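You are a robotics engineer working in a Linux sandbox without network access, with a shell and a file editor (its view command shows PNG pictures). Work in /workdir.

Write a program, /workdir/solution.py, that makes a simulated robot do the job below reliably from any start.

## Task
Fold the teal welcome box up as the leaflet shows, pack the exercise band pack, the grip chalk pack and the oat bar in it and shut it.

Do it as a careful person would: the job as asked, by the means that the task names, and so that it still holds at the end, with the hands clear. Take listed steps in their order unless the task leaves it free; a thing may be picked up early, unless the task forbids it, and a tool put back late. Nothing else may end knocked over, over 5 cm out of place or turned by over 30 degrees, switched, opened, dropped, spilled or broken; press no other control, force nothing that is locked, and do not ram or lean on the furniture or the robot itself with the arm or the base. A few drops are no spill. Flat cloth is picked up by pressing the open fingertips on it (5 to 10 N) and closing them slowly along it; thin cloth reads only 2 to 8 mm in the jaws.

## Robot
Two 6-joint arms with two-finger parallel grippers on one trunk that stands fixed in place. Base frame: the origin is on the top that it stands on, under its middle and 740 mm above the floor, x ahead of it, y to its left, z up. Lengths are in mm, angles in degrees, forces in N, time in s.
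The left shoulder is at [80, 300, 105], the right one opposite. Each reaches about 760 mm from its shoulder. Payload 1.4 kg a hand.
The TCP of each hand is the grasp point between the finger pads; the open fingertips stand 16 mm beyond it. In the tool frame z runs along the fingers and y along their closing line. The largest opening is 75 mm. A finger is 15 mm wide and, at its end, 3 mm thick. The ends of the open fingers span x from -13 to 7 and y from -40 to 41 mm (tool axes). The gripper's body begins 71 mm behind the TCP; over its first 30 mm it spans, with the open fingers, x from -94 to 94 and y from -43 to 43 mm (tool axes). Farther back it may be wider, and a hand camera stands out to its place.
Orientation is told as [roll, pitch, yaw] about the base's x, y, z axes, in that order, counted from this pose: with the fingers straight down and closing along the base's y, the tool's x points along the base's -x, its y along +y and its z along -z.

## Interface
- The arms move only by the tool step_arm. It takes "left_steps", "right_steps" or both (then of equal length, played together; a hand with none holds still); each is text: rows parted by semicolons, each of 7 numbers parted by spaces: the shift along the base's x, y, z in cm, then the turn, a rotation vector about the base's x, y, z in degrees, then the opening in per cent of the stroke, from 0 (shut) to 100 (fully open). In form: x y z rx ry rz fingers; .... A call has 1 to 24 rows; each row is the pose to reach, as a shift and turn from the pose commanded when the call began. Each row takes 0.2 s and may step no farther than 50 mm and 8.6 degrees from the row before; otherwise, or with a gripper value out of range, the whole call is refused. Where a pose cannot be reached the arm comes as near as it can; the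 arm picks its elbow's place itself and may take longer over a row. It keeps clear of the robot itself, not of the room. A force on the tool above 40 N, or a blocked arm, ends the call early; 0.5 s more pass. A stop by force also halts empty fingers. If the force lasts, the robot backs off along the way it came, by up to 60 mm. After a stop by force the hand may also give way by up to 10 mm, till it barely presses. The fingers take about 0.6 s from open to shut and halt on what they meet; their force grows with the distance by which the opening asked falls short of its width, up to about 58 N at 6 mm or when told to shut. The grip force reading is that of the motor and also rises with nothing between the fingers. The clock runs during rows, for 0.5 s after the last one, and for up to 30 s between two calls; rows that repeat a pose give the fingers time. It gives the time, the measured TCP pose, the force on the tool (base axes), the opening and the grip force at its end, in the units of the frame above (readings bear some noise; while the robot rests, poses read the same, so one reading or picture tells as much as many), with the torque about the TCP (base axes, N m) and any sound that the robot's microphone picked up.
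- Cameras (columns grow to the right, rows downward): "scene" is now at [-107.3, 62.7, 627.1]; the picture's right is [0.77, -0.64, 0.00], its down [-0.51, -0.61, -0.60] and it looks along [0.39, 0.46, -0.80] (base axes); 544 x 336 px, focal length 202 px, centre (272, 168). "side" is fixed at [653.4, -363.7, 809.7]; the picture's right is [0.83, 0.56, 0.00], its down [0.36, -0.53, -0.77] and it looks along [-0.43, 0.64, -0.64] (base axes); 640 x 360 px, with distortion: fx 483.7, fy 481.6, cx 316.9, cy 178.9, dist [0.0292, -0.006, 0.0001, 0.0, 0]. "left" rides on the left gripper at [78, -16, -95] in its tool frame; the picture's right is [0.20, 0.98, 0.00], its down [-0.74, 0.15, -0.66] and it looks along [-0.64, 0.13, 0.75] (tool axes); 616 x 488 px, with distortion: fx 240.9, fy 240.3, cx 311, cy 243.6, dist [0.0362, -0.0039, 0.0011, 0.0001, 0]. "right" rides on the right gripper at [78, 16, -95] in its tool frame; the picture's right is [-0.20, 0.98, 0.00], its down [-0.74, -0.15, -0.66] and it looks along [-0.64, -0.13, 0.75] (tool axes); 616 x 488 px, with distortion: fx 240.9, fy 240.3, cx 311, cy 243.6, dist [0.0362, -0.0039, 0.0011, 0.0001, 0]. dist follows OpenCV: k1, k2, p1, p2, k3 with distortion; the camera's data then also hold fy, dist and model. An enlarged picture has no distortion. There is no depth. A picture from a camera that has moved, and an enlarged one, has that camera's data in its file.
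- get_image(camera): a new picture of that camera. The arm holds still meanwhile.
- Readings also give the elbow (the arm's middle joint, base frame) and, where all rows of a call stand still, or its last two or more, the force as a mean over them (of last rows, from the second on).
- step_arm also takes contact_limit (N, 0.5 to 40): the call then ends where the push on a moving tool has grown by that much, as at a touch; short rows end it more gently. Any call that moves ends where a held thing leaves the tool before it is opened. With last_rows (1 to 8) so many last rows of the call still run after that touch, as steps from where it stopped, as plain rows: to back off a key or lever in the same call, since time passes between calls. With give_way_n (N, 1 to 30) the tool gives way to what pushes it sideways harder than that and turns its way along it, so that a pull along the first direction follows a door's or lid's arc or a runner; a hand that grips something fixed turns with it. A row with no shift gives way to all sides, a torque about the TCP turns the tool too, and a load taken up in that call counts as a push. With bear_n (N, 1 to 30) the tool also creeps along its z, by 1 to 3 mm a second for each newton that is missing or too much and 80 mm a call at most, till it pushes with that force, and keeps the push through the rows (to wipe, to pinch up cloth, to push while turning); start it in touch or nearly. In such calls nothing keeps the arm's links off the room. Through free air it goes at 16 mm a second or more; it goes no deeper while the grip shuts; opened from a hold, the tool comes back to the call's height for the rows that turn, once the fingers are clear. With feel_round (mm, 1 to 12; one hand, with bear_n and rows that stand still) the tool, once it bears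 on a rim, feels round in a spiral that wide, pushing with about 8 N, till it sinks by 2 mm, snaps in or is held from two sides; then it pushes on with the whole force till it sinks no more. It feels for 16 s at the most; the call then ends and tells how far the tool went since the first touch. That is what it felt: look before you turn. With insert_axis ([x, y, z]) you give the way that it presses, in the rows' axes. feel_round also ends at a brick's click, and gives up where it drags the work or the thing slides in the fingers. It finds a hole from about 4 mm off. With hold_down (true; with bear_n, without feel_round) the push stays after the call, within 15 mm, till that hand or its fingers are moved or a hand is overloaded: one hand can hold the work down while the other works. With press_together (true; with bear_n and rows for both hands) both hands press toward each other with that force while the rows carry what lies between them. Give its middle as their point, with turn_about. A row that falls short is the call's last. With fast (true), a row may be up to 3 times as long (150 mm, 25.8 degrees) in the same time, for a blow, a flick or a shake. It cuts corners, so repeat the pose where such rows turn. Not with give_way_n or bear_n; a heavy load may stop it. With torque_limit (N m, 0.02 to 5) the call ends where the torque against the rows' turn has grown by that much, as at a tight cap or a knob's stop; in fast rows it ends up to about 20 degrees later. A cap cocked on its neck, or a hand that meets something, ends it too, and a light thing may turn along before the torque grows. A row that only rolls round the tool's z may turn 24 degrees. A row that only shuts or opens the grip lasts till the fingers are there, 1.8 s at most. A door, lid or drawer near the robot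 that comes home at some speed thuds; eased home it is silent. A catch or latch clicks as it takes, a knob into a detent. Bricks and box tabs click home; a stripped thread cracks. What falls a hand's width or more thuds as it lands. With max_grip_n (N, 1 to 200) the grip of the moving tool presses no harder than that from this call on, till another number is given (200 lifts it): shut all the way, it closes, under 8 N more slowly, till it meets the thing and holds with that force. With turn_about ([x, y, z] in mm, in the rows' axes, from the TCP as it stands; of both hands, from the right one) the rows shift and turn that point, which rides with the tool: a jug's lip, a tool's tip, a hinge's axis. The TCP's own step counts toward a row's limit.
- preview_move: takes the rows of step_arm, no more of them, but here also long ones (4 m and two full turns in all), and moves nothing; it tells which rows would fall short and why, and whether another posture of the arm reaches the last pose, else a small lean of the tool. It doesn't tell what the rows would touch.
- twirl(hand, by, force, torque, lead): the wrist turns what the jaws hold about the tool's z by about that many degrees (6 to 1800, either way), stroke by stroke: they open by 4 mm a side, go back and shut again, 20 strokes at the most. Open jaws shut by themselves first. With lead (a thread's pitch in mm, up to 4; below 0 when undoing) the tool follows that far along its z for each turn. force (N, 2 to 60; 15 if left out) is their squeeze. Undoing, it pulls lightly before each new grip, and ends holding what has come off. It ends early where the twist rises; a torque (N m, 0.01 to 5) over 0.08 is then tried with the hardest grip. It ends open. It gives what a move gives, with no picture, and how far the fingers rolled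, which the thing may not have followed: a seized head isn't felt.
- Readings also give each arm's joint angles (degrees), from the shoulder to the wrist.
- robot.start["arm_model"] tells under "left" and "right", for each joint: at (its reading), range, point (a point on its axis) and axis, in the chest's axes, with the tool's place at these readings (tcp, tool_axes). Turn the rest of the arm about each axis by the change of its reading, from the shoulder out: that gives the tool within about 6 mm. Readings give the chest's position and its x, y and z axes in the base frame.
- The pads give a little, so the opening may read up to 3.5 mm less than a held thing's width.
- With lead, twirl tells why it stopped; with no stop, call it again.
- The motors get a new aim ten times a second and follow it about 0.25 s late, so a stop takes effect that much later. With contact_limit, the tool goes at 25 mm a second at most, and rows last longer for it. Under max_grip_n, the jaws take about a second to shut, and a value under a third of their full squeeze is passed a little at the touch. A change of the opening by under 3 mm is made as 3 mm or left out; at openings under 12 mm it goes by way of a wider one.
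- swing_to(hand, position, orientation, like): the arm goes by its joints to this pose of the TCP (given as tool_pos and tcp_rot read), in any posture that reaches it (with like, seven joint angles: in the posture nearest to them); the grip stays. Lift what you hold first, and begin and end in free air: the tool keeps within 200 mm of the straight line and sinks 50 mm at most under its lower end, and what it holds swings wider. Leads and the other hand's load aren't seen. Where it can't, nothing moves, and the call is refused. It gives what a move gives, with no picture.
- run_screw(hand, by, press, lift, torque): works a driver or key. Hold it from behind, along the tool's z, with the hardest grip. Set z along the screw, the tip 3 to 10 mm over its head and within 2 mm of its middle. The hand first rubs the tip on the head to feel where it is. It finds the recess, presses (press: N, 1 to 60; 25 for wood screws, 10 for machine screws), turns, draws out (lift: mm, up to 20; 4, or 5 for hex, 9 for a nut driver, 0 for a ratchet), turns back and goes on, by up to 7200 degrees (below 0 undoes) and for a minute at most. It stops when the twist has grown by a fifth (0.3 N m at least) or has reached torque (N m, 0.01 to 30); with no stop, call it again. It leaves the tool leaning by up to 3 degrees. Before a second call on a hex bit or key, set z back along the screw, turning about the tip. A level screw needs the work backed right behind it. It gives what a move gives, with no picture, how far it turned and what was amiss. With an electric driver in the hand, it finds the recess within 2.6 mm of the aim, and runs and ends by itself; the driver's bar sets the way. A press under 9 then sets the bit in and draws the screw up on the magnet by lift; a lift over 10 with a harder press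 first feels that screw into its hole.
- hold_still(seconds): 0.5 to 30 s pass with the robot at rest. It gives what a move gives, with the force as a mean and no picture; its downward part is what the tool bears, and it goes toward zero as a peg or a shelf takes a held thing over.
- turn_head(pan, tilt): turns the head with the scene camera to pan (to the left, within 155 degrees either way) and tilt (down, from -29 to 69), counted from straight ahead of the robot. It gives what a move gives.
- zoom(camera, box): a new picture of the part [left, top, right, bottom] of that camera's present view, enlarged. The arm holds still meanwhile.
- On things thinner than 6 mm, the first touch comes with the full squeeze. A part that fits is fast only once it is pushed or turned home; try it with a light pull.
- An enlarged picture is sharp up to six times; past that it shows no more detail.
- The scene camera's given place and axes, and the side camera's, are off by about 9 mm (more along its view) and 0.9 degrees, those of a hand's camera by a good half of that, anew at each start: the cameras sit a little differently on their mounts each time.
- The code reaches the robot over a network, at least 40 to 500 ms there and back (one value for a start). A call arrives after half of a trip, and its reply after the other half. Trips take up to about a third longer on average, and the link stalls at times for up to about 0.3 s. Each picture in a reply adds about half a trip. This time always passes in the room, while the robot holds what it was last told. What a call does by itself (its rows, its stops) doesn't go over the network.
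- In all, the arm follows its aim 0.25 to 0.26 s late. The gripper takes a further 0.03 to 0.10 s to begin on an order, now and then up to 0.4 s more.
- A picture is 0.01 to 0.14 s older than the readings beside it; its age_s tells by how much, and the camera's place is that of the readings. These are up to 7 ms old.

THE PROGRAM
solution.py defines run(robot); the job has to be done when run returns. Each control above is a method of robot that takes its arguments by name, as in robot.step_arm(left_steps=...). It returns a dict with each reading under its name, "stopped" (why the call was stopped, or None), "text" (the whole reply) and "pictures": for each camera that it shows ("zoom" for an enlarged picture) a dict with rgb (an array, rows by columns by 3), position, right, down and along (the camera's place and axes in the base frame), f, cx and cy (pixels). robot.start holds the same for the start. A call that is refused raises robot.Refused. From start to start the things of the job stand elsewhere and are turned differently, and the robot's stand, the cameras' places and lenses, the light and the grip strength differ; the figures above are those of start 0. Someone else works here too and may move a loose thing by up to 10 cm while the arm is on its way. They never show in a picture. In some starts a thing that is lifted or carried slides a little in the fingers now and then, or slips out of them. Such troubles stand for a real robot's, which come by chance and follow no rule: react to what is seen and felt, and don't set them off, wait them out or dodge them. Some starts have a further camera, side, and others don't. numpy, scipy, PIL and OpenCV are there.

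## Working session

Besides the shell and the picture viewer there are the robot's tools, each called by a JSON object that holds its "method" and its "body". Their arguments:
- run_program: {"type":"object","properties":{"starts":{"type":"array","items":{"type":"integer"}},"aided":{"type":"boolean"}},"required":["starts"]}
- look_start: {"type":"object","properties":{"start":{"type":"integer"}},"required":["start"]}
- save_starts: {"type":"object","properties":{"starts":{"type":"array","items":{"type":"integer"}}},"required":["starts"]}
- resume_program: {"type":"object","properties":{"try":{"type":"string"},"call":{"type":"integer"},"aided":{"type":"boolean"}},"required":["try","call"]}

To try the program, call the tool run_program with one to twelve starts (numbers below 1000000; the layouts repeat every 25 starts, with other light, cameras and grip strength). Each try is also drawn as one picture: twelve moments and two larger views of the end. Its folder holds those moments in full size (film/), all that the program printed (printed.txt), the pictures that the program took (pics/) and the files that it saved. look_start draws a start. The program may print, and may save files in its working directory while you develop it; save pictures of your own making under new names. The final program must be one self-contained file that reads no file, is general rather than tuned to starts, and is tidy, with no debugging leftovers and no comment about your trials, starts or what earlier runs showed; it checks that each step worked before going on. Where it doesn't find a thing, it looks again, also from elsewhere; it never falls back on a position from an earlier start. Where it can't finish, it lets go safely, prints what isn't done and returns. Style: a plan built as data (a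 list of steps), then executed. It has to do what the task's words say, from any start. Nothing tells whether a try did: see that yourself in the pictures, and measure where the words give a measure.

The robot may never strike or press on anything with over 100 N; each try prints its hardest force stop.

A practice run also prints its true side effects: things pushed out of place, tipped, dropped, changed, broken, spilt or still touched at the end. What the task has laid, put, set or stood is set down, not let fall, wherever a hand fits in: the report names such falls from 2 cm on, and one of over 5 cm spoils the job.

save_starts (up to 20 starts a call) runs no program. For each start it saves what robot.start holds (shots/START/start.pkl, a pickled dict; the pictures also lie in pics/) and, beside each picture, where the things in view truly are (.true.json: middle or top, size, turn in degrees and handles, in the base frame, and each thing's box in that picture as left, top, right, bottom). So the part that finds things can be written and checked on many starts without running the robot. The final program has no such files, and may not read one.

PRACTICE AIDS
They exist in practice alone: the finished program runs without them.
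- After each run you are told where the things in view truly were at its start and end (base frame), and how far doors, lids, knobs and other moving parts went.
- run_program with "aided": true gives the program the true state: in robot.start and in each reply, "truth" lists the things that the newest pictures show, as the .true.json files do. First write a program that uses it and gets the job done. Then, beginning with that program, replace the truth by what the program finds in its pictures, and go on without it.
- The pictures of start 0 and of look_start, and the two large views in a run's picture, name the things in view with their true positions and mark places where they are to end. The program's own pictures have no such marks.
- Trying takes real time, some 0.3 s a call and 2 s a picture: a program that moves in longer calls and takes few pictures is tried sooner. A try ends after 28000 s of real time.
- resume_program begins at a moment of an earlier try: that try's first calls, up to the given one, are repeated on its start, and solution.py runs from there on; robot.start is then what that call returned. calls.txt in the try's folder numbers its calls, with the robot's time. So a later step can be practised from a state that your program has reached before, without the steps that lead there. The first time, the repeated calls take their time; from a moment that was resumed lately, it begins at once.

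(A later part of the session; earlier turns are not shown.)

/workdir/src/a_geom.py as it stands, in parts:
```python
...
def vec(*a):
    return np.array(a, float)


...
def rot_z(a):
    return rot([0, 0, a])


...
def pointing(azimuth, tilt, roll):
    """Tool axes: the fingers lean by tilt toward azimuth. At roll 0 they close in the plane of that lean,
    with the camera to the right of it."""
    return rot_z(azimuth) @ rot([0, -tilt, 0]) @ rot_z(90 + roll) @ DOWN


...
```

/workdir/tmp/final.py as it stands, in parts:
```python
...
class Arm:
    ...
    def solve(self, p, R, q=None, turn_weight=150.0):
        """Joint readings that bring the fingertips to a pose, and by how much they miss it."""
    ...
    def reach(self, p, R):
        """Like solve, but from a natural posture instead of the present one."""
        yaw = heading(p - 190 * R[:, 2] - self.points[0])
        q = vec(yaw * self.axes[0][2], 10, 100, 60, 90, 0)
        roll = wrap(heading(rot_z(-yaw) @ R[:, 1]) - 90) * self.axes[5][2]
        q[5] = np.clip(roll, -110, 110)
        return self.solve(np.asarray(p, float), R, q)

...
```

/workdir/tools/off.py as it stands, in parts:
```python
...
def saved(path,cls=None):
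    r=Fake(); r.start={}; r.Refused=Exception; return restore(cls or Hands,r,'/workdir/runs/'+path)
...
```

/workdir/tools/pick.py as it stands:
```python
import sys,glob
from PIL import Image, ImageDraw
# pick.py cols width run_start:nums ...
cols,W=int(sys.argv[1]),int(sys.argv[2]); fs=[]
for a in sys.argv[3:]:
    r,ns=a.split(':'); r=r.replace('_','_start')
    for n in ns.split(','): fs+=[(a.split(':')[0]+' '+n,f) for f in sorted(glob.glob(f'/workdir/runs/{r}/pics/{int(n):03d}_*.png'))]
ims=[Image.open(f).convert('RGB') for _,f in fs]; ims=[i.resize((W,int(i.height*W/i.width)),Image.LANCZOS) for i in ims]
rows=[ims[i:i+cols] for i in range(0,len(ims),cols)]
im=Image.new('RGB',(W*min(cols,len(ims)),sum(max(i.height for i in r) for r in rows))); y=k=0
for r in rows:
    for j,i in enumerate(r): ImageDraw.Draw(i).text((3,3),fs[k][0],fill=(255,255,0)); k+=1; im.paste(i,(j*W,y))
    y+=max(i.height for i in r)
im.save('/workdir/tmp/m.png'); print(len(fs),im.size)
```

View /workdir/tmp/m.png

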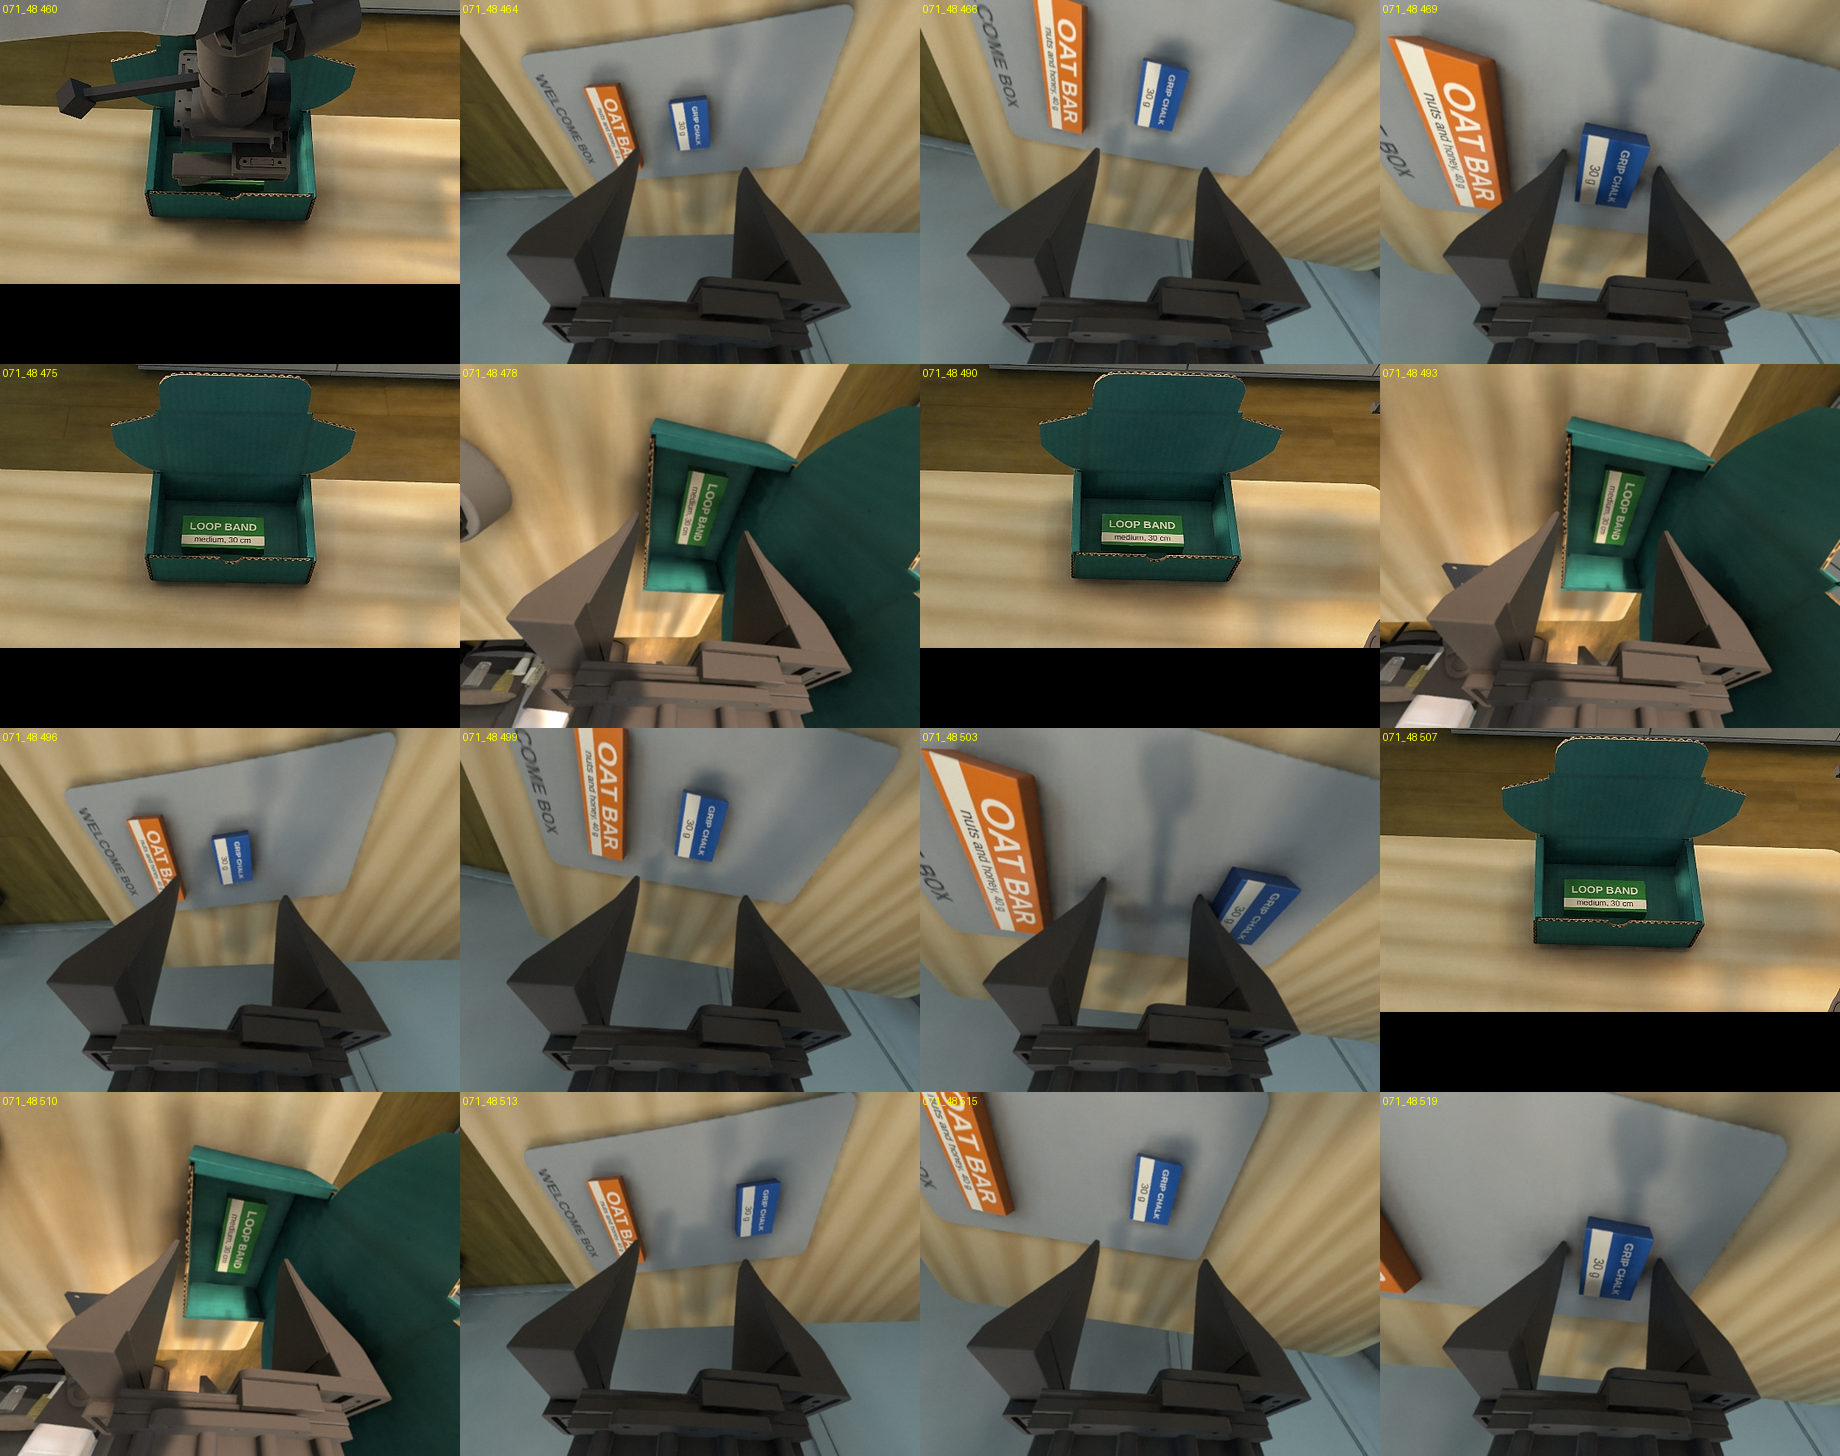

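```bash
cd /workdir; sed -n 405,462p runs/071_start48/calls.txt | tr '\n' ';'; echo; cat runs/071_start48/pics/469_left.json; cat py; cat tools/off.py 2>/dev/null | head -60; ls tools exp | head -120
```

```text
405 919.7 s step_arm;406 921.3 s step_arm;407 923.8 s step_arm;408 925.4 s step_arm;409 927.0 s step_arm;410 927.1 s get_image;411 928.2 s zoom;412 941.1 s step_arm;413 946.0 s step_arm;414 946.1 s get_image;415 949.8 s step_arm;416 950.0 s get_image;417 953.9 s step_arm;418 955.9 s step_arm;419 956.0 s get_image;420 958.7 s step_arm;421 960.7 s step_arm;422 962.7 s step_arm;423 967.2 s step_arm;424 968.7 s step_arm;425 968.8 s zoom;426 976.8 s step_arm;427 977.7 s step_arm;428 977.8 s get_image;429 985.9 s step_arm;430 986.7 s step_arm;431 995.9 s step_arm;432 997.5 s step_arm;433 1003.0 s step_arm;434 1007.9 s step_arm;435 1010.1 s step_arm;436 1018.3 s step_arm;437 1019.7 s step_arm;438 1021.2 s step_arm;439 1021.4 s zoom;440 1029.5 s step_arm;441 1030.7 s step_arm;442 1030.8 s get_image;443 1040.5 s step_arm;444 1044.4 s step_arm;445 1044.5 s get_image;446 1048.5 s step_arm;447 1048.7 s get_image;448 1052.2 s step_arm;449 1053.5 s step_arm;450 1055.5 s step_arm;451 1055.7 s get_image;452 1058.3 s step_arm;453 1062.8 s step_arm;454 1064.3 s step_arm;455 1064.5 s zoom;456 1072.3 s step_arm;457 1073.6 s step_arm;458 1073.7 s get_image;459 1082.8 s step_arm;460 1086.7 s step_arm;461 1086.8 s get_image;462 1090.6 s step_arm;
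{"position": [150.3, 504.2, 119.3], "right": [-0.9426, -0.3336, -0.0135], "down": [-0.2493, 0.6764, 0.6931], "along": [-0.2221, 0.6566, -0.7207], "f": 240.9, "cx": 311.0, "cy": 243.6, "fy": 240.3, "dist": [0.0362, -0.0039, 0.0011, 0.0001, 0], "model": "radial", "age_s": 0.033}#!/bin/bash
PYTHONPATH=/workdir/tools:$PYTHONPATH exec python3 "$@"
import pickle,sys,glob
src=''.join(open(f).read() for f in sorted(glob.glob('/workdir/src/[a-z]_*.py'))+['/workdir/src/dev.py'])
exec(src)
class Fake: pass
def fake(n=0):
    r=Fake(); r.start=pickle.load(open(f'/workdir/shots/{n}/start.pkl','rb')); b=Hands(r); b.box=vec(236,0,0); return b
def F(**k):
    d={}
    for n,v in k.items():
        n=n.replace('_',' ')
        if n in PANELS: d[n]=v
        else: d['left '+n]=d['right '+n]=v
    return d
def saved(path,cls=None):
    r=Fake(); r.start={}; r.Refused=Exception; return restore(cls or Hands,r,'/workdir/runs/'+path)
import json
from PIL import Image
def loadpic(b,png):
    c=json.load(open(png[:-4]+'.json')); c={k:(np.array(v) if isinstance(v,list) else v) for k,v in c.items()}; c['rgb']=np.array(Image.open(png).convert('RGB'))
    return placed(c,*b.head_camera(c))
def overlay(cam,box,folds,balls=np.zeros((0,4)),s=2):
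    im=cv2.resize(cam['rgb'],None,fx=s,fy=s,interpolation=cv2.INTER_CUBIC); v=in_box(cam,box)
    for u in project(v,rim_points(folds,seen_rims(v,folds,balls))[0]): cv2.circle(im,tuple(np.round(u*s-.5).astype(int)),1,(255,0,0),-1)
    return im
def tipfor(name,folds,point,lean):
    R,t=panel_pose(name,folds); n=R@EZ; A=pointing(*lean)
    return R@vec(*point,0)+t-n*(6.5*abs(n@A[:,0])+3*abs(n@A[:,1]))
def rooms(b,hand,q,grip,folds,skip=18):
    p,R=b.arms[hand].tip(q); H=hand_points(hand,grip*.75); H=H[H[:,2]<-skip]; W=H@R.T+p
    EDGE=338; on=np.where(W[:,0]<EDGE+3,W[:,2],np.hypot(W[:,0]-EDGE,np.maximum(W[:,2],0))).min()
    P=(W-[*b.box[:2],0])@rot_z(b.box[2]); best=(1e9,'',0)
    for name in PANELS:
        R,t=panel_pose(name,folds); Q=(P-t)@R; u,v=np.clip(Q[:,:2]*2+600.5,0,1199).astype(int).T
        d=np.hypot(OUTSIDE[name][v,u]+np.maximum(np.abs(Q[:,:2]).max(1)-300,0),Q[:,2]-1.5)-1.5; i=d.argmin()
        if d[i]<best[0]: best=(d[i],name,H[i])
    own,limbs=b.arms[hand].spheres(q); d=card_room((np.vstack([own[-2:],limbs[-4:]])[:,:3]-[*b.box[:2],0])@rot_z(b.box[2]),folds)-36
    if d<best[0]: best=(d,'ARM',(0,0,0))
    return best,on
def span(b,hand,key,foldlist,cont=False,skip=18):
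    p,R,g,_=b.keyed(*key); a=b.arms[hand]; q,m=a.solve(p,R) if cont else a.reach(p,R); a.aim=q
    rs=[rooms(b,hand,q,g or 0,f,skip) for f in foldlist]
    print(hand[0],np.round(key[0]).astype(int),'q',np.round(q).astype(int),'MISS%.0f'%m if m>1 else '','clr%.0f'%b.clearance(hand,q),'T%.0f'%rs[0][1],
      ' '.join('%.0f%s'%(r[0][0],'(%s@%d,%d,%d)'%(''.join(w[:2] for w in r[0][1].split()),*r[0][2]) if r[0][0]<8 else '') for r in rs))
def handpic(b,png,hand='left'):
    c=json.load(open(png[:-4]+'.json')); c={k:(np.array(v) if isinstance(v,list) else v) for k,v in c.items()}; c['rgb']=np.array(Image.open(png).convert('RGB'))
    a=b.arms[hand]; A=cam_axes(c); u,_,vt=np.linalg.svd(A@a.mount[1].T); R=u@vt; p=c['position']-R@a.mount[0]
    q,m=a.reach(p+R[:,2]*TIP,R); t0,R0=a.chain(q)[:2]; t1,R1=a.pose(q)
    R=R1@R0.T@R; p=p+t1-t0
    return placed(c,p+R@(a.mount[0]+a.err[:3]),R@rot(a.err[3:6])@a.mount[1])
exp:
calib.py
drop.py
e1.py
e10.py
e11.py
e12.py
e13.py
e14.py
e15.py
e16.py
e17.py
e18.py
e19.py
e2.py
e20.py
e21.py
e22.py
e23.py
e24.py
e3.py
e4.py
e5.py
e6.py
e7.py
e8.py
e9.py
full.py
slow.py

tools:
dry.py
ed.py
edge.py
mont.py
off.py
pick.py
plan.py
rect.py
s.sh
step.py
truth.py
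```

```bash
cd /workdir; cat src/dev.py; cat final.sh mk.sh
```

```text
import pickle, os
np.set_printoptions(suppress=True, precision=1, linewidth=200)
class Spy:
    late=False; verbose=False
    def __init__(s,robot): s._r=robot; s.start=robot.start; s.Refused=robot.Refused; s.n=0; s.T={}; s.fresh=set(); s._up(robot.start)
    def _up(s,r):
        if r.get('truth'): s.fresh=set()
        for t in r.get('truth',[]):
            k=t['name'].replace('teal welcome box','').strip() or 'box'; s.T[k]=t; s.fresh.add(k)
        if r.get('stopped'): print('STOP call',s.n,r['stopped'][:90])
        for l in r.get('text','').split('\n'):
            if any(w in l.lower() for w in ('click','thud','sound','heard','crack')): print('  SOUND',s.n,l[-160:]); continue
            if ':' not in l or not any(l.startswith(x) for x in ('clock','left_','right_','chest','head','left joints','right joints')):
                if l and l!='taken' and 'stops so far' not in l and 'stopped in row' not in l and 'times;' not in l and 'enlarged' not in l: print('  TEXT',s.n,l[:200])
        return r
    def __getattr__(s,name):
        def f(**kw):
            s.n+=1; return s._up(getattr(s._r,name)(**kw))
        return f
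    def angles(s,skip=()):
        b=s.T.get('box')
        if not b: return ''
        return 'box %d,%d,%d y%d t%s '%(*b['centre'],wrap(b['yaw']+90),b.get('tilt'))+' '.join('%s=%.0f'%(''.join(w[0] for w in n.split())+('' if n in s.fresh else '?'),t['now']) for n,t in sorted(s.T.items()) if 'now' in t and abs(t['now'])>1.5 and not (s.late and not any(w in n for w in ('lid','tuck'))))
def show(b,tag,hands=HANDS):
    for h in hands:
        a=b.arms[h]; p,R=a.pose(); p1,R1=a.pose(a.aim); t=p+R[:,2]*TIP
        print(tag,h[0],'#%d'%b.robot.n,'tip',t,'off',t-p1-R1[:,2]*TIP,'dq',a.q-a.aim,'F',np.array(b.reply[h+'_ft_force']),'gap',b.gap(h))
def save(b,name):
    r=b.robot; b.robot=None; rep=b.reply; b.reply={k:v for k,v in rep.items() if k!='pictures'}
    pickle.dump((b.__dict__|{'arms':{h:a.__dict__ for h,a in b.arms.items()}},r.n,r.T),open(name+'.pkl','wb')); b.robot=r; print('CHECKPOINT',name,'call',r.n)
def restore(cls,robot,path):
    d,n,T=pickle.load(open(path,'rb')); b=cls.__new__(cls); b.folds={}; b.edge=338; b.leeway=25; b.__dict__.update(d); arms={}
    for h,x in d['arms'].items(): arms[h]=Arm.__new__(Arm); arms[h].push=np.zeros(3); arms[h].__dict__.update(x); arms[h].err=arms[h].err[:18]
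    b.arms=arms; b.robot=Spy(robot); b.robot.n=n; b.robot.T=T|b.robot.T; return b


def preview(b,h,poses):
    a=b.arms[h]; p0,R0=a.chain(a.told)[:2]
    t='; '.join(' '.join('%.3f'%v for v in (*(p-p0)/10,*rotvec(R@R0.T),a.grip)) for p,R in poses)
    b.robot.n+=1; return b.robot._r.preview_move(**{h+'_steps':t})['text']

def tipbox(b,h):
    p,R=b.arms[h].pose(); return rot_z(-b.box[2])@(p+R[:,2]*TIP-[*b.box[:2],0])
def look(b,tag,hands=(),at=(0,0,20),half=260):
    if Spy.verbose: b.close_up(b.to_base(*at),half)
    print('   ',tag,'#%d'%b.robot.n,*['%s%s F%s g%.1f'%(h[0],b.felt(h),rot_z(-b.box[2])@np.array(b.reply[h+'_ft_force'])*[1,b.side,1],b.gap(h)) for h in hands],b.robot.angles() if Spy.verbose else '')

def seen(b,cam,box0,spread,guesses,balls,fits,scores):
    box,folds,agree,due=fits[np.argmax(scores)]; T={n:t for n,t in b.robot.T.items()}
    pickle.dump((cam,box0,b.folds,spread,guesses,balls,T,b.robot.fresh),open('obs%03d.pkl'%b.robot.n,'wb'))
    print('  seen #%d' % b.robot.n, box, '%d/%d'%(agree,due), ' '.join('%s=%.0f' % (''.join(w[0] for w in n.split()), folds[n]) for n in list(spread)[1:]), [int(s) for s in scores] if len(fits)>1 else '', '|', b.robot.angles())
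def items(b): return ' '.join('%s%s %s y%d t%d'%(n[:5],'' if n in b.robot.fresh else '?',np.array(t['centre']),t['yaw'],t['tilt']) for n,t in b.robot.T.items() if n in PACKS)
def failed(b):
    import traceback
    print('   TB',' < '.join('%s:%d'%(f.name,f.lineno) for f in traceback.extract_tb(__import__('sys').exc_info()[2])[::-1])); b.close_up(b.to_base(0,0,30) if b.box is not None else vec(200,200,0),250); print('   ',b.robot.angles(),items(b)); LOG.append('retry#%d %s'%(b.robot.n,__import__('sys').exc_info()[1]))
LOG=[]
def devrun(robot,first=0,last=99,path=None,verbose=(),prep=None):
    import traceback,time
    b=restore(Job,robot,'/workdir/runs/'+path) if path else Job(Spy(robot))
    if prep: prep(b)
    for k,step in list(enumerate(PLAN))[first:last+1]:
        Spy.verbose=k in verbose; print('STEP',k,step[0],'t=%d'%b.reply['clock'],'cpu=%d'%time.process_time())
        try: ok=b.attempt(*step)
        except Exception as e: print(traceback.format_exc()[-900:]); LOG.append('CRASH %r'%e); ok=False
        if not ok: LOG.append('FAILED %d %s'%(k,step[0])); save(b,'fail'); b.close_up(b.to_base(0,0,30),250); break
        save(b,'s%d'%k)
    print(' '*3000); print(' | '.join(LOG)); print(b.robot.angles(),items(b))
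def here():
    run, start = os.path.basename(os.getcwd()).split('_start'); return int(run), int(start.split('_')[0])
#!/bin/bash
cd /workdir
cat src/[a-z]_*.py | grep -vP '^\s*(if least < 0: )?((look|seen|failed)\(self|print\((?!f?"))' > ${1:-solution.py}
python3 -m py_compile ${1:-solution.py}
#!/bin/bash
cd /workdir; cat src/[a-z]_*.py src/dev.py "$@" > solution.py && python3 -m py_compile solution.py
```

```bash
cd /workdir; ls runs/071_start51/pics | grep png | tr '\n' ' ' | cut -c900-; python3 tools/pick.py 4 440 071_48:534,543,561,565,573,582,598,602
```

```text
om.png 180_zoom.png 204_zoom.png 218_zoom.png 219_zoom.png 229_zoom.png 237_zoom.png 250_zoom.png 266_zoom.png 267_zoom.png 276_zoom.png 288_zoom.png 304_zoom.png 305_zoom.png 311_zoom.png 330_zoom.png 368_zoom.png 378_zoom.png 384_zoom.png 414_zoom.png 415_zoom.png 424_zoom.png 429_zoom.png 466_zoom.png 478_zoom.png 486_zoom.png 487_zoom.png 490_left.png 492_left.png 494_left.png 498_left.png 504_zoom.png 516_left.png 517_zoom.png 520_left.png 522_left.png 525_left.png 531_zoom.png 541_left.png 542_zoom.png 545_left.png 547_left.png 549_left.png 554_left.png 560_zoom.png 572_left.png 576_zoom.png 584_zoom.png 601_zoom.png 604_zoom.png 610_zoom.png 627_zoom.png 644_zoom.png 652_zoom.png 673_left.png 
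8 (1760, 619)
```

View /workdir/tmp/m.png

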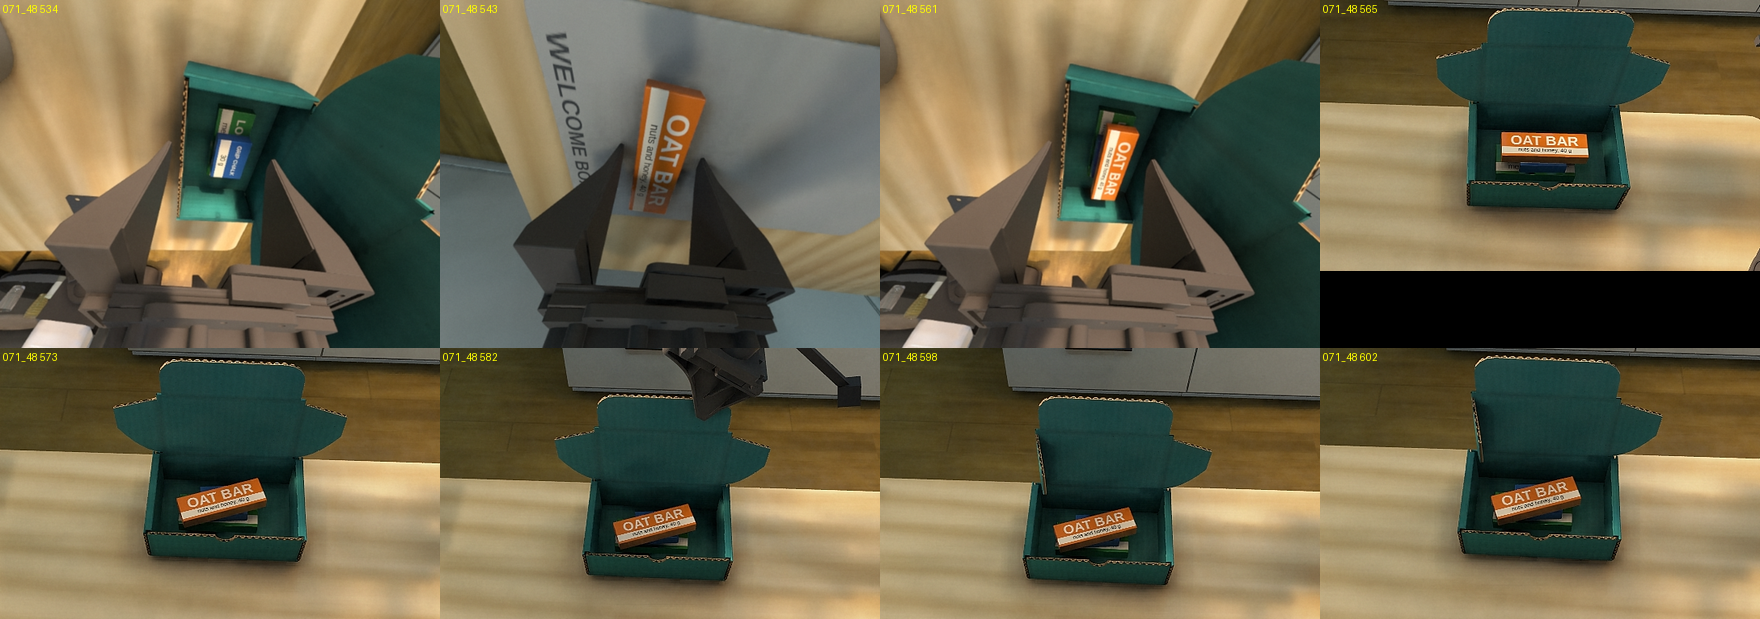

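```bash
cd /workdir; python3 tools/pick.py 4 440 071_51:368,378,384,414,415,424,429,466; grep -n "step_arm" runs/071_start51/calls.txt | wc -l; grep -n "def regain" -A32 solution.py | head -60
```

```text
8 (1760, 542)
473
355:    def regain(self, hands):
356-        """A stop sets the command of an idle hand, too, to where it is: give it back its push."""
357-        for h in hands:
358-            arm = self.arms[h]
359-            rows = [(arm.aim, arm.grip, arm.push * part) for part in (0.4, 0.7, 1)]
360-            arm.told, arm.way, arm.push = arm.q.copy(), np.zeros(6), np.zeros(3)
361-            for _ in range(4):
362-                if np.linalg.norm(rows[-1][2]) < 0.5 or not self.play(**{h: rows}):
363-                    break
364-
365-    def anchor(self, hand):
366-        """Command a free hand to where it is, so that no error of the relative steps is carried along."""
367-        arm = self.arms[hand]
368-        q = arm.q.copy()
369-        try:
370-            self.note(self.robot.swing_to(hand=hand, position=list(self.reply[hand + "_tool_pos"]),
371-                                          orientation=list(self.reply[hand + "_tcp_rot"]), like=list(self.reply[hand + "_joint angles"])))
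372-        except self.robot.Refused:
373-            return
374-        arm.aim, arm.told, arm.way = q, q.copy(), np.zeros(6)
375-
376-    def trim(self, *hands, within=1.2):
377-        """Nudge free hands that came to rest off their aim."""
378-        for _ in range(3):
379-            rows = {}
380-            for h in hands:
381-                arm = self.arms[h]
382-                off = arm.aim - arm.q
383-                if np.linalg.norm(arm.tip(arm.aim)[0] - arm.tip()[0]) > within or np.abs(off).max() > 1.0:
384-                    for j in np.nonzero((off * arm.way > 0.08) & (np.abs(arm.way) > 0.99))[0]:
385-                        k = int(arm.way[j] > 0)
386-                        arm.lag[k, j] = min(2.0, arm.lag[k, j] + abs(off[j]) / arm.friction(arm.q)[j])
387-                    arm.way = np.where(np.abs(off) > 0.08, np.sign(off), 0.5 * arm.way)
--
1367:    def regain_side(self, hand, curl, until):
1368-        """Take hold of a flap that is partly rolled and has sprung outward, and stand it up again."""
1369-        def way(t):
1370-            P, A, n, gap = self.roll_way(curl + (until - curl) * t)
1371-            lean, crease = EX * (self.folds[hand + " wall"] - 89) * (1 - t), vec(0, 88.3, 1.5)
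1372-            P, A = rot(lean) @ (beside(P, A, -gap) - crease) + crease, rot(lean * ramp(curl, 65, 110)) @ A
1373-            return beside(P, A, gap), A, rot(lean) @ n, gap
1374-
1375-        self.use(hand)
1376-        P, A, n, gap = way(-0.2)
1377-        self.go_to(hand, P - A[:, 2] * 45 - 5 * n, A, 72)
1378-        self.move(hand, (P - 5 * n, A))
1379-        self.sweep(hand, way, np.linspace(0, 1, 9), 2, 3)
1380-
1381-    def roll_half(self, hand):
1382-        self.use(hand)
1383-        self.sweep(hand, self.roll_way, np.linspace(8, 92, 10), 2, 3, 5)
1384-
1385-    def ease_side(self, hand):
1386-        """Let the outer wall lean out a little, so that the back wall can pass its edge."""
1387-        self.use(hand)
1388-        self.move(hand, *[(P, A, gap, 2.5 * n) for wall in (84, 79, 74) for P, A, n, gap in [self.roll_way(92, wall)]])
1389-
1390-    def roll_home(self, hand, start=92, wall=89):
1391-        self.use(hand)
1392-        for part in np.linspace(start + 2, 180, 18).reshape(-1, 3):
```

View /workdir/tmp/m.png

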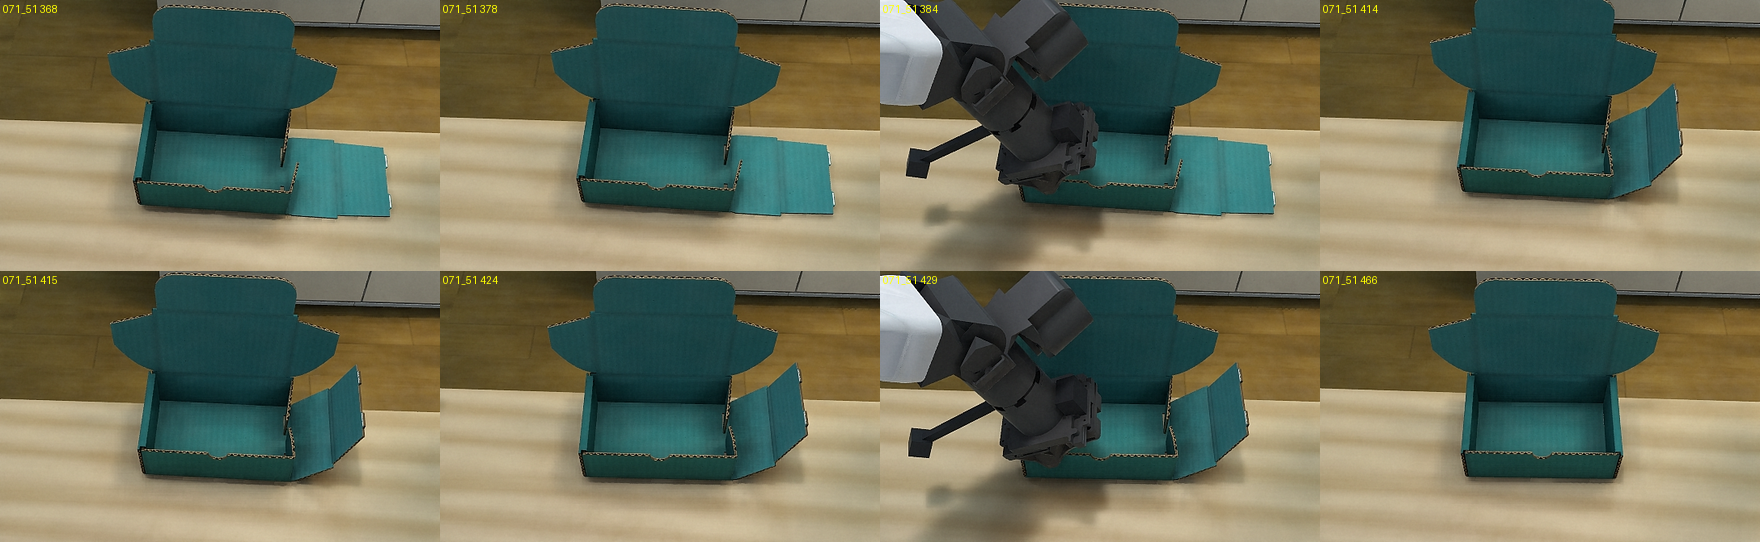

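```bash
cd /workdir; cat tools/ed.py; grep -n "def carry" -A34 src/*.py | cut -d- -f1,3- | head -50; grep -n "def make_room" -B2 -A30 src/i_job.py
```

```text
import glob
def find(old):
    hits=[p for p in sorted(glob.glob('/workdir/src/[a-z]_*.py'))+['/workdir/src/dev.py'] if old in open(p).read()]
    if len(hits)!=1: print('!!! NO UNIQUE FILE for',repr(old[:70]),hits); return None
    return hits[0]
def sub(old,new):
    p=find(old)
    if p:
        s=open(p).read()
        if s.count(old)>1: print('!!! several matches',repr(old[:70])); return
        open(p,'w').write(s.replace(old,new))
def cut(a,b,new):
    "replace from marker a up to (not including) marker b (None: the end of the file)"
    p=find(a)
    if p:
        s=open(p).read(); i=s.index(a); j=len(s) if b is None else s.index(b,i+1); open(p,'w').write(s[:i]+new+s[j:])
src/f_fold.py:89:    def carry(self, goal):
src/f_fold.py-        """Take the box by its front wall and bring it toward goal (x, y, yaw), as far as a wrist can turn."""
src/f_fold.py-        start, turn, options = self.box.copy(), wrap(goal[2] - self.box[2]), []
src/f_fold.py-
src/f_fold.py-        def held(box, y, roll, z=37):
src/f_fold.py-            return rot_z(box[2]) @ vec(-54, y, z) + [*box[:2], 0], pointing(box[2], 0, roll)
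src/f_fold.py-
src/f_fold.py-        for hand, y, roll, by in [(h, y, r, t) for h in HANDS for y in (-32, 32) for r in (0, 180) for t in (turn, turn - 360 * np.sign(turn))]:
src/f_fold.py-            arm, way = self.arms[hand], []
src/f_fold.py-            q, miss = arm.reach(*held(start, y, roll, 77))
src/f_fold.py-            for t in np.linspace(0, 1, 19) if miss < 7 else ():
src/f_fold.py-                box = start + vec(*(goal[:2] - start[:2]), by) * t
src/f_fold.py-                q, miss = arm.solve(*held(box, y, roll), q)
src/f_fold.py-                if miss > 1 or abs(q[5]) > 110 or min(self.clearance(hand, q), self.limb_room(hand, q, box)) < 15:
src/f_fold.py-                    break
src/f_fold.py-                way.append(box)
src/f_fold.py-            if way:
src/f_fold.py-                options.append((abs(wrap(goal[2] - way[-1][2])) + np.linalg.norm(goal[:2] - way[-1][:2]) + abs(by) / 100, hand, y, roll, way))
src/f_fold.py-        if not options:
src/f_fold.py-            raise Trouble("no hand reaches the front wall")
src/f_fold.py-        _, hand, y, roll, way = min(options, key=lambda option: option[0])
src/f_fold.py-        arm, (p, R) = self.arms[hand], held(start, y, roll, 22)
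src/f_fold.py-        aside = rot_z(start[2]) @ EX * min(0, 22 - 57.5 * cosd(self.folds["front"]))
src/f_fold.py-        self.go(hand, p + aside + 55 * EZ, R, 100)
src/f_fold.py-        self.play(**{hand: arm.line([(p + aside, R), (p, R, 45), (p + 5 * EZ, R, 25), (p + 11 * EZ, R, 0), (p + 12 * EZ, R, 0)])})
src/f_fold.py-        self.play(**{hand: arm.line([held(box, y, roll, 34) for box in way], 14, 5)})
src/f_fold.py-        self.box = way[-1].copy()
src/f_fold.py-        p, R = held(self.box, y, roll, 34)
src/f_fold.py-        self.play(**{hand: arm.line([(p, R, 20), (p, R, 60), (p, R, 100), (p, R, 100), (p - rot_z(self.box[2]) @ EX * 10 + 50 * EZ, R)])})
src/f_fold.py-        self.park(hand)
src/f_fold.py-
src/f_fold.py-    def dwell(self, seconds):
src/f_fold.py-        """A crease that is held bent for a while springs back less."""
src/f_fold.py-        self.note(self.robot.hold_still(seconds=seconds))
src/f_fold.py-
172-            raise Trouble("the side wall's tabs did not click home")
173-
174:    def make_room(self):
175-        """Slide the box away from where a lost pack may lie against it."""
176-        if self.box[1] > -55:
177-            self.park("left")
178-            self.carry(vec(self.edge - 90, -80, 0))
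179-            self.observe(place=(15, 15, 6))
180-
181-    def put_in(self, name):
182-        floor = 3 + sum(PACKS[n][0][2] for n in list(PACKS)[:list(PACKS).index(name)])
183-        self.observe()
184-        middle = self.see_packed(name, floor)[0] if self.again else None
185-        if middle is None:
186-            if self.again:
187-                self.make_room()
188-            offset = self.pick(name)
189-            print(items(self))
190-            self.bring_pack(name)
191-        else:
192-            offset = self.regrip(name, middle, floor)
193-        self.stow(floor, offset)
194-        middle, flat = self.see_packed(name, floor)
195-        if middle is None or not flat and self.again < 4:
196-            raise Trouble(f"the {name} does not lie flat in the box")
197-
198-    def see_flaps(self, *creases):
199-        self.observe({"lid": 4, "tuck": 4, **dict.fromkeys(creases, 12)}, either(*creases, angles=(95, 50, 0)), at=(30, 0, 90))
200-
201-    def fold_lid_wing(self, hand):
202-        if self.again:
203-            self.see_flaps(hand + " wing")
204-        self.park(*HANDS)
```

```bash
cd /workdir; cat > tmp/t.py <<'E'
from off import *
b=saved('068_start37/s8.pkl',Job)
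a=b.arms['left']; print(a.lo,a.hi,b.box,b.edge,b.folds)
for x in (240,250):
  for y in (-32,32):
    for roll in (0,180):
        box=vec(x,-80,0)
        out=[]
        for z,dx in ((34,0),(60,-5),(84,-10),(84,0),(74,0)):
            p=rot_z(box[2])@vec(-54+dx,y,z)+[*box[:2],0]; R=pointing(0,0,roll)
            if z==34: q,m=a.reach(p,R)
            else: q,m=a.solve(p,R,q,40.0)
            out.append((np.round(q).astype(int).tolist(),round(m,1)))
        print(x,y,roll,out)
E
./py tmp/t.py
```

```text
[-146.5  -86.5    3.5  -86.5    3.5 -116.5] [171.5 116.5 173.5  86.5 176.5 116.5] [248.5   2.6  -0.4] 337.0 {'front': np.float64(89.74978610001261), 'back': np.float64(91.64064567546531), 'lid': np.float64(-2.564241702035802), 'tuck': np.float64(1.5852076822734285), 'left back ear': np.float64(93.89526716884407), 'left front ear': np.float64(93.58773589616136), 'right back ear': np.float64(95.25108902032846), 'right front ear': np.float64(95.19455817737106), 'left wall': np.float64(88.90621081586038), 'left top': np.float64(85.11697027824563), 'left inner': np.float64(95.0), 'right wall': np.float64(89.27133308078452), 'right top': np.float64(83.6348439241989), 'right inner': np.float64(95.0)}
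240 -32 0 [([57, 33, 81, 70, 74, 116], np.float64(93.2)), ([60, 34, 74, 77, 72, 116], np.float64(26.3)), ([61, 34, 70, 82, 72, 116], np.float64(26.7)), ([60, 34, 69, 83, 73, 116], np.float64(26.0)), ([60, 34, 71, 80, 73, 116], np.float64(26.0))]
240 -32 180 [([73, 49, 50, 81, 88, -16], np.float64(0.0)), ([74, 49, 44, 86, 88, -15], np.float64(0.2)), ([75, 50, 37, 86, 88, -15], np.float64(2.4)), ([73, 52, 35, 86, 88, -16], np.float64(2.8)), ([73, 51, 38, 86, 88, -16], np.float64(1.6))]
240 32 0 [([52, 19, 102, 63, 75, 116], np.float64(81.0)), ([56, 20, 96, 69, 73, 116], np.float64(23.3)), ([56, 18, 92, 75, 73, 116], np.float64(23.7)), ([55, 19, 91, 75, 73, 116], np.float64(22.9)), ([55, 19, 93, 73, 73, 116], np.float64(22.9))]
240 32 180 [([71, 32, 79, 69, 88, -18], np.float64(0.0)), ([72, 31, 75, 74, 88, -18], np.float64(0.0)), ([72, 31, 70, 80, 88, -17], np.float64(0.0)), ([71, 32, 69, 80, 88, -18], np.float64(0.0)), ([71, 32, 71, 78, 88, -18], np.float64(0.0))]
250 -32 0 [([56, 34, 80, 71, 75, 116], np.float64(90.6)), ([59, 35, 73, 77, 73, 116], np.float64(25.6)), ([60, 34, 69, 83, 73, 116], np.float64(26.0)), ([59, 35, 67, 83, 73, 116], np.float64(25.2)), ([59, 35, 70, 81, 73, 116], np.float64(25.2))]
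250 -32 180 [([72, 50, 49, 82, 88, -17], np.float64(0.0)), ([73, 50, 44, 86, 88, -16], np.float64(0.5)), ([73, 52, 35, 86, 88, -16], np.float64(2.8)), ([72, 53, 33, 86, 88, -17], np.float64(3.4)), ([72, 52, 36, 86, 88, -17], np.float64(2.0))]
250 32 0 [([51, 20, 101, 63, 75, 116], np.float64(78.3)), ([55, 20, 95, 70, 74, 116], np.float64(22.5)), ([55, 19, 91, 75, 73, 116], np.float64(22.9)), ([54, 20, 90, 75, 74, 116], np.float64(22.1)), ([54, 20, 92, 73, 74, 116], np.float64(22.1))]
250 32 180 [([70, 33, 78, 70, 88, -20], np.float64(0.0)), ([70, 32, 73, 75, 88, -19], np.float64(0.0)), ([71, 32, 69, 80, 88, -18], np.float64(0.0)), ([70, 33, 67, 81, 88, -20], np.float64(0.0)), ([70, 32, 70, 78, 88, -20], np.float64(0.0))]
```

```bash
cd /workdir; cat > tmp/t.py <<'E'
from off import *
b=saved('068_start37/s8.pkl',Job)
a=b.arms['left']
for yb in (-80,-90,-100,-110):
  for x in (240,255,270):
        box=vec(x,yb,0); out=[]
        for z,dx in ((34,0),(51,-3),(68,-7),(84,-10)):
            p=rot_z(box[2])@vec(-54+dx,-32,z)+[*box[:2],0]; R=pointing(0,0,180)
            if z==34: q,m=a.reach(p,R)
            else: q,m=a.solve(p,R,q,40.0)
            out.append((np.round(q[1:4]).astype(int).tolist(),round(float(m),1)))
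        print(x,yb,out)
E
./py tmp/t.py
```

```text
240 -80 [([49, 50, 81], 0.0), ([49, 46, 85], 0.0), ([48, 45, 86], 0.8), ([50, 37, 86], 2.4)]
255 -80 [([51, 47, 82], 0.0), ([51, 43, 86], 0.0), ([49, 44, 86], 16.5), ([52, 34, 86], 3.1)]
270 -80 [([53, 44, 84], 0.0), ([52, 41, 86], 0.4), ([54, 35, 86], 1.8), ([54, 30, 86], 4.1)]
240 -90 [([53, 44, 84], 0.0), ([52, 41, 86], 0.5), ([54, 34, 86], 2.0), ([54, 29, 86], 4.4)]
255 -90 [([55, 40, 85], 0.0), ([53, 40, 86], 13.6), ([56, 31, 86], 2.7), ([56, 26, 86], 5.6)]
270 -90 [([56, 37, 86], 0.9), ([57, 31, 86], 1.5), ([58, 27, 86], 3.8), ([58, 23, 86], 7.4)]
240 -100 [([56, 37, 86], 1.1), ([58, 30, 86], 1.7), ([58, 26, 86], 4.2), ([59, 22, 86], 8.0)]
255 -100 [([57, 36, 86], 2.7), ([60, 27, 86], 2.6), ([60, 22, 86], 5.7), ([60, 20, 86], 7.1)]
270 -100 [([58, 35, 86], 4.4), ([62, 22, 86], 4.0), ([62, 18, 86], 7.8), ([60, 18, 86], 7.1)]
240 -110 [([58, 34, 86], 4.8), ([63, 21, 86], 4.4), ([63, 17, 86], 5.9), ([61, 17, 86], 5.8)]
255 -110 [([66, 19, 86], 7.3), ([65, 17, 86], 6.4), ([63, 17, 86], 8.0), ([61, 17, 86], 7.3)]
270 -110 [([69, 13, 86], 8.5), ([67, 13, 86], 3.9), ([54, 33, 86], 4.7), ([52, 34, 86], 5.9)]
```

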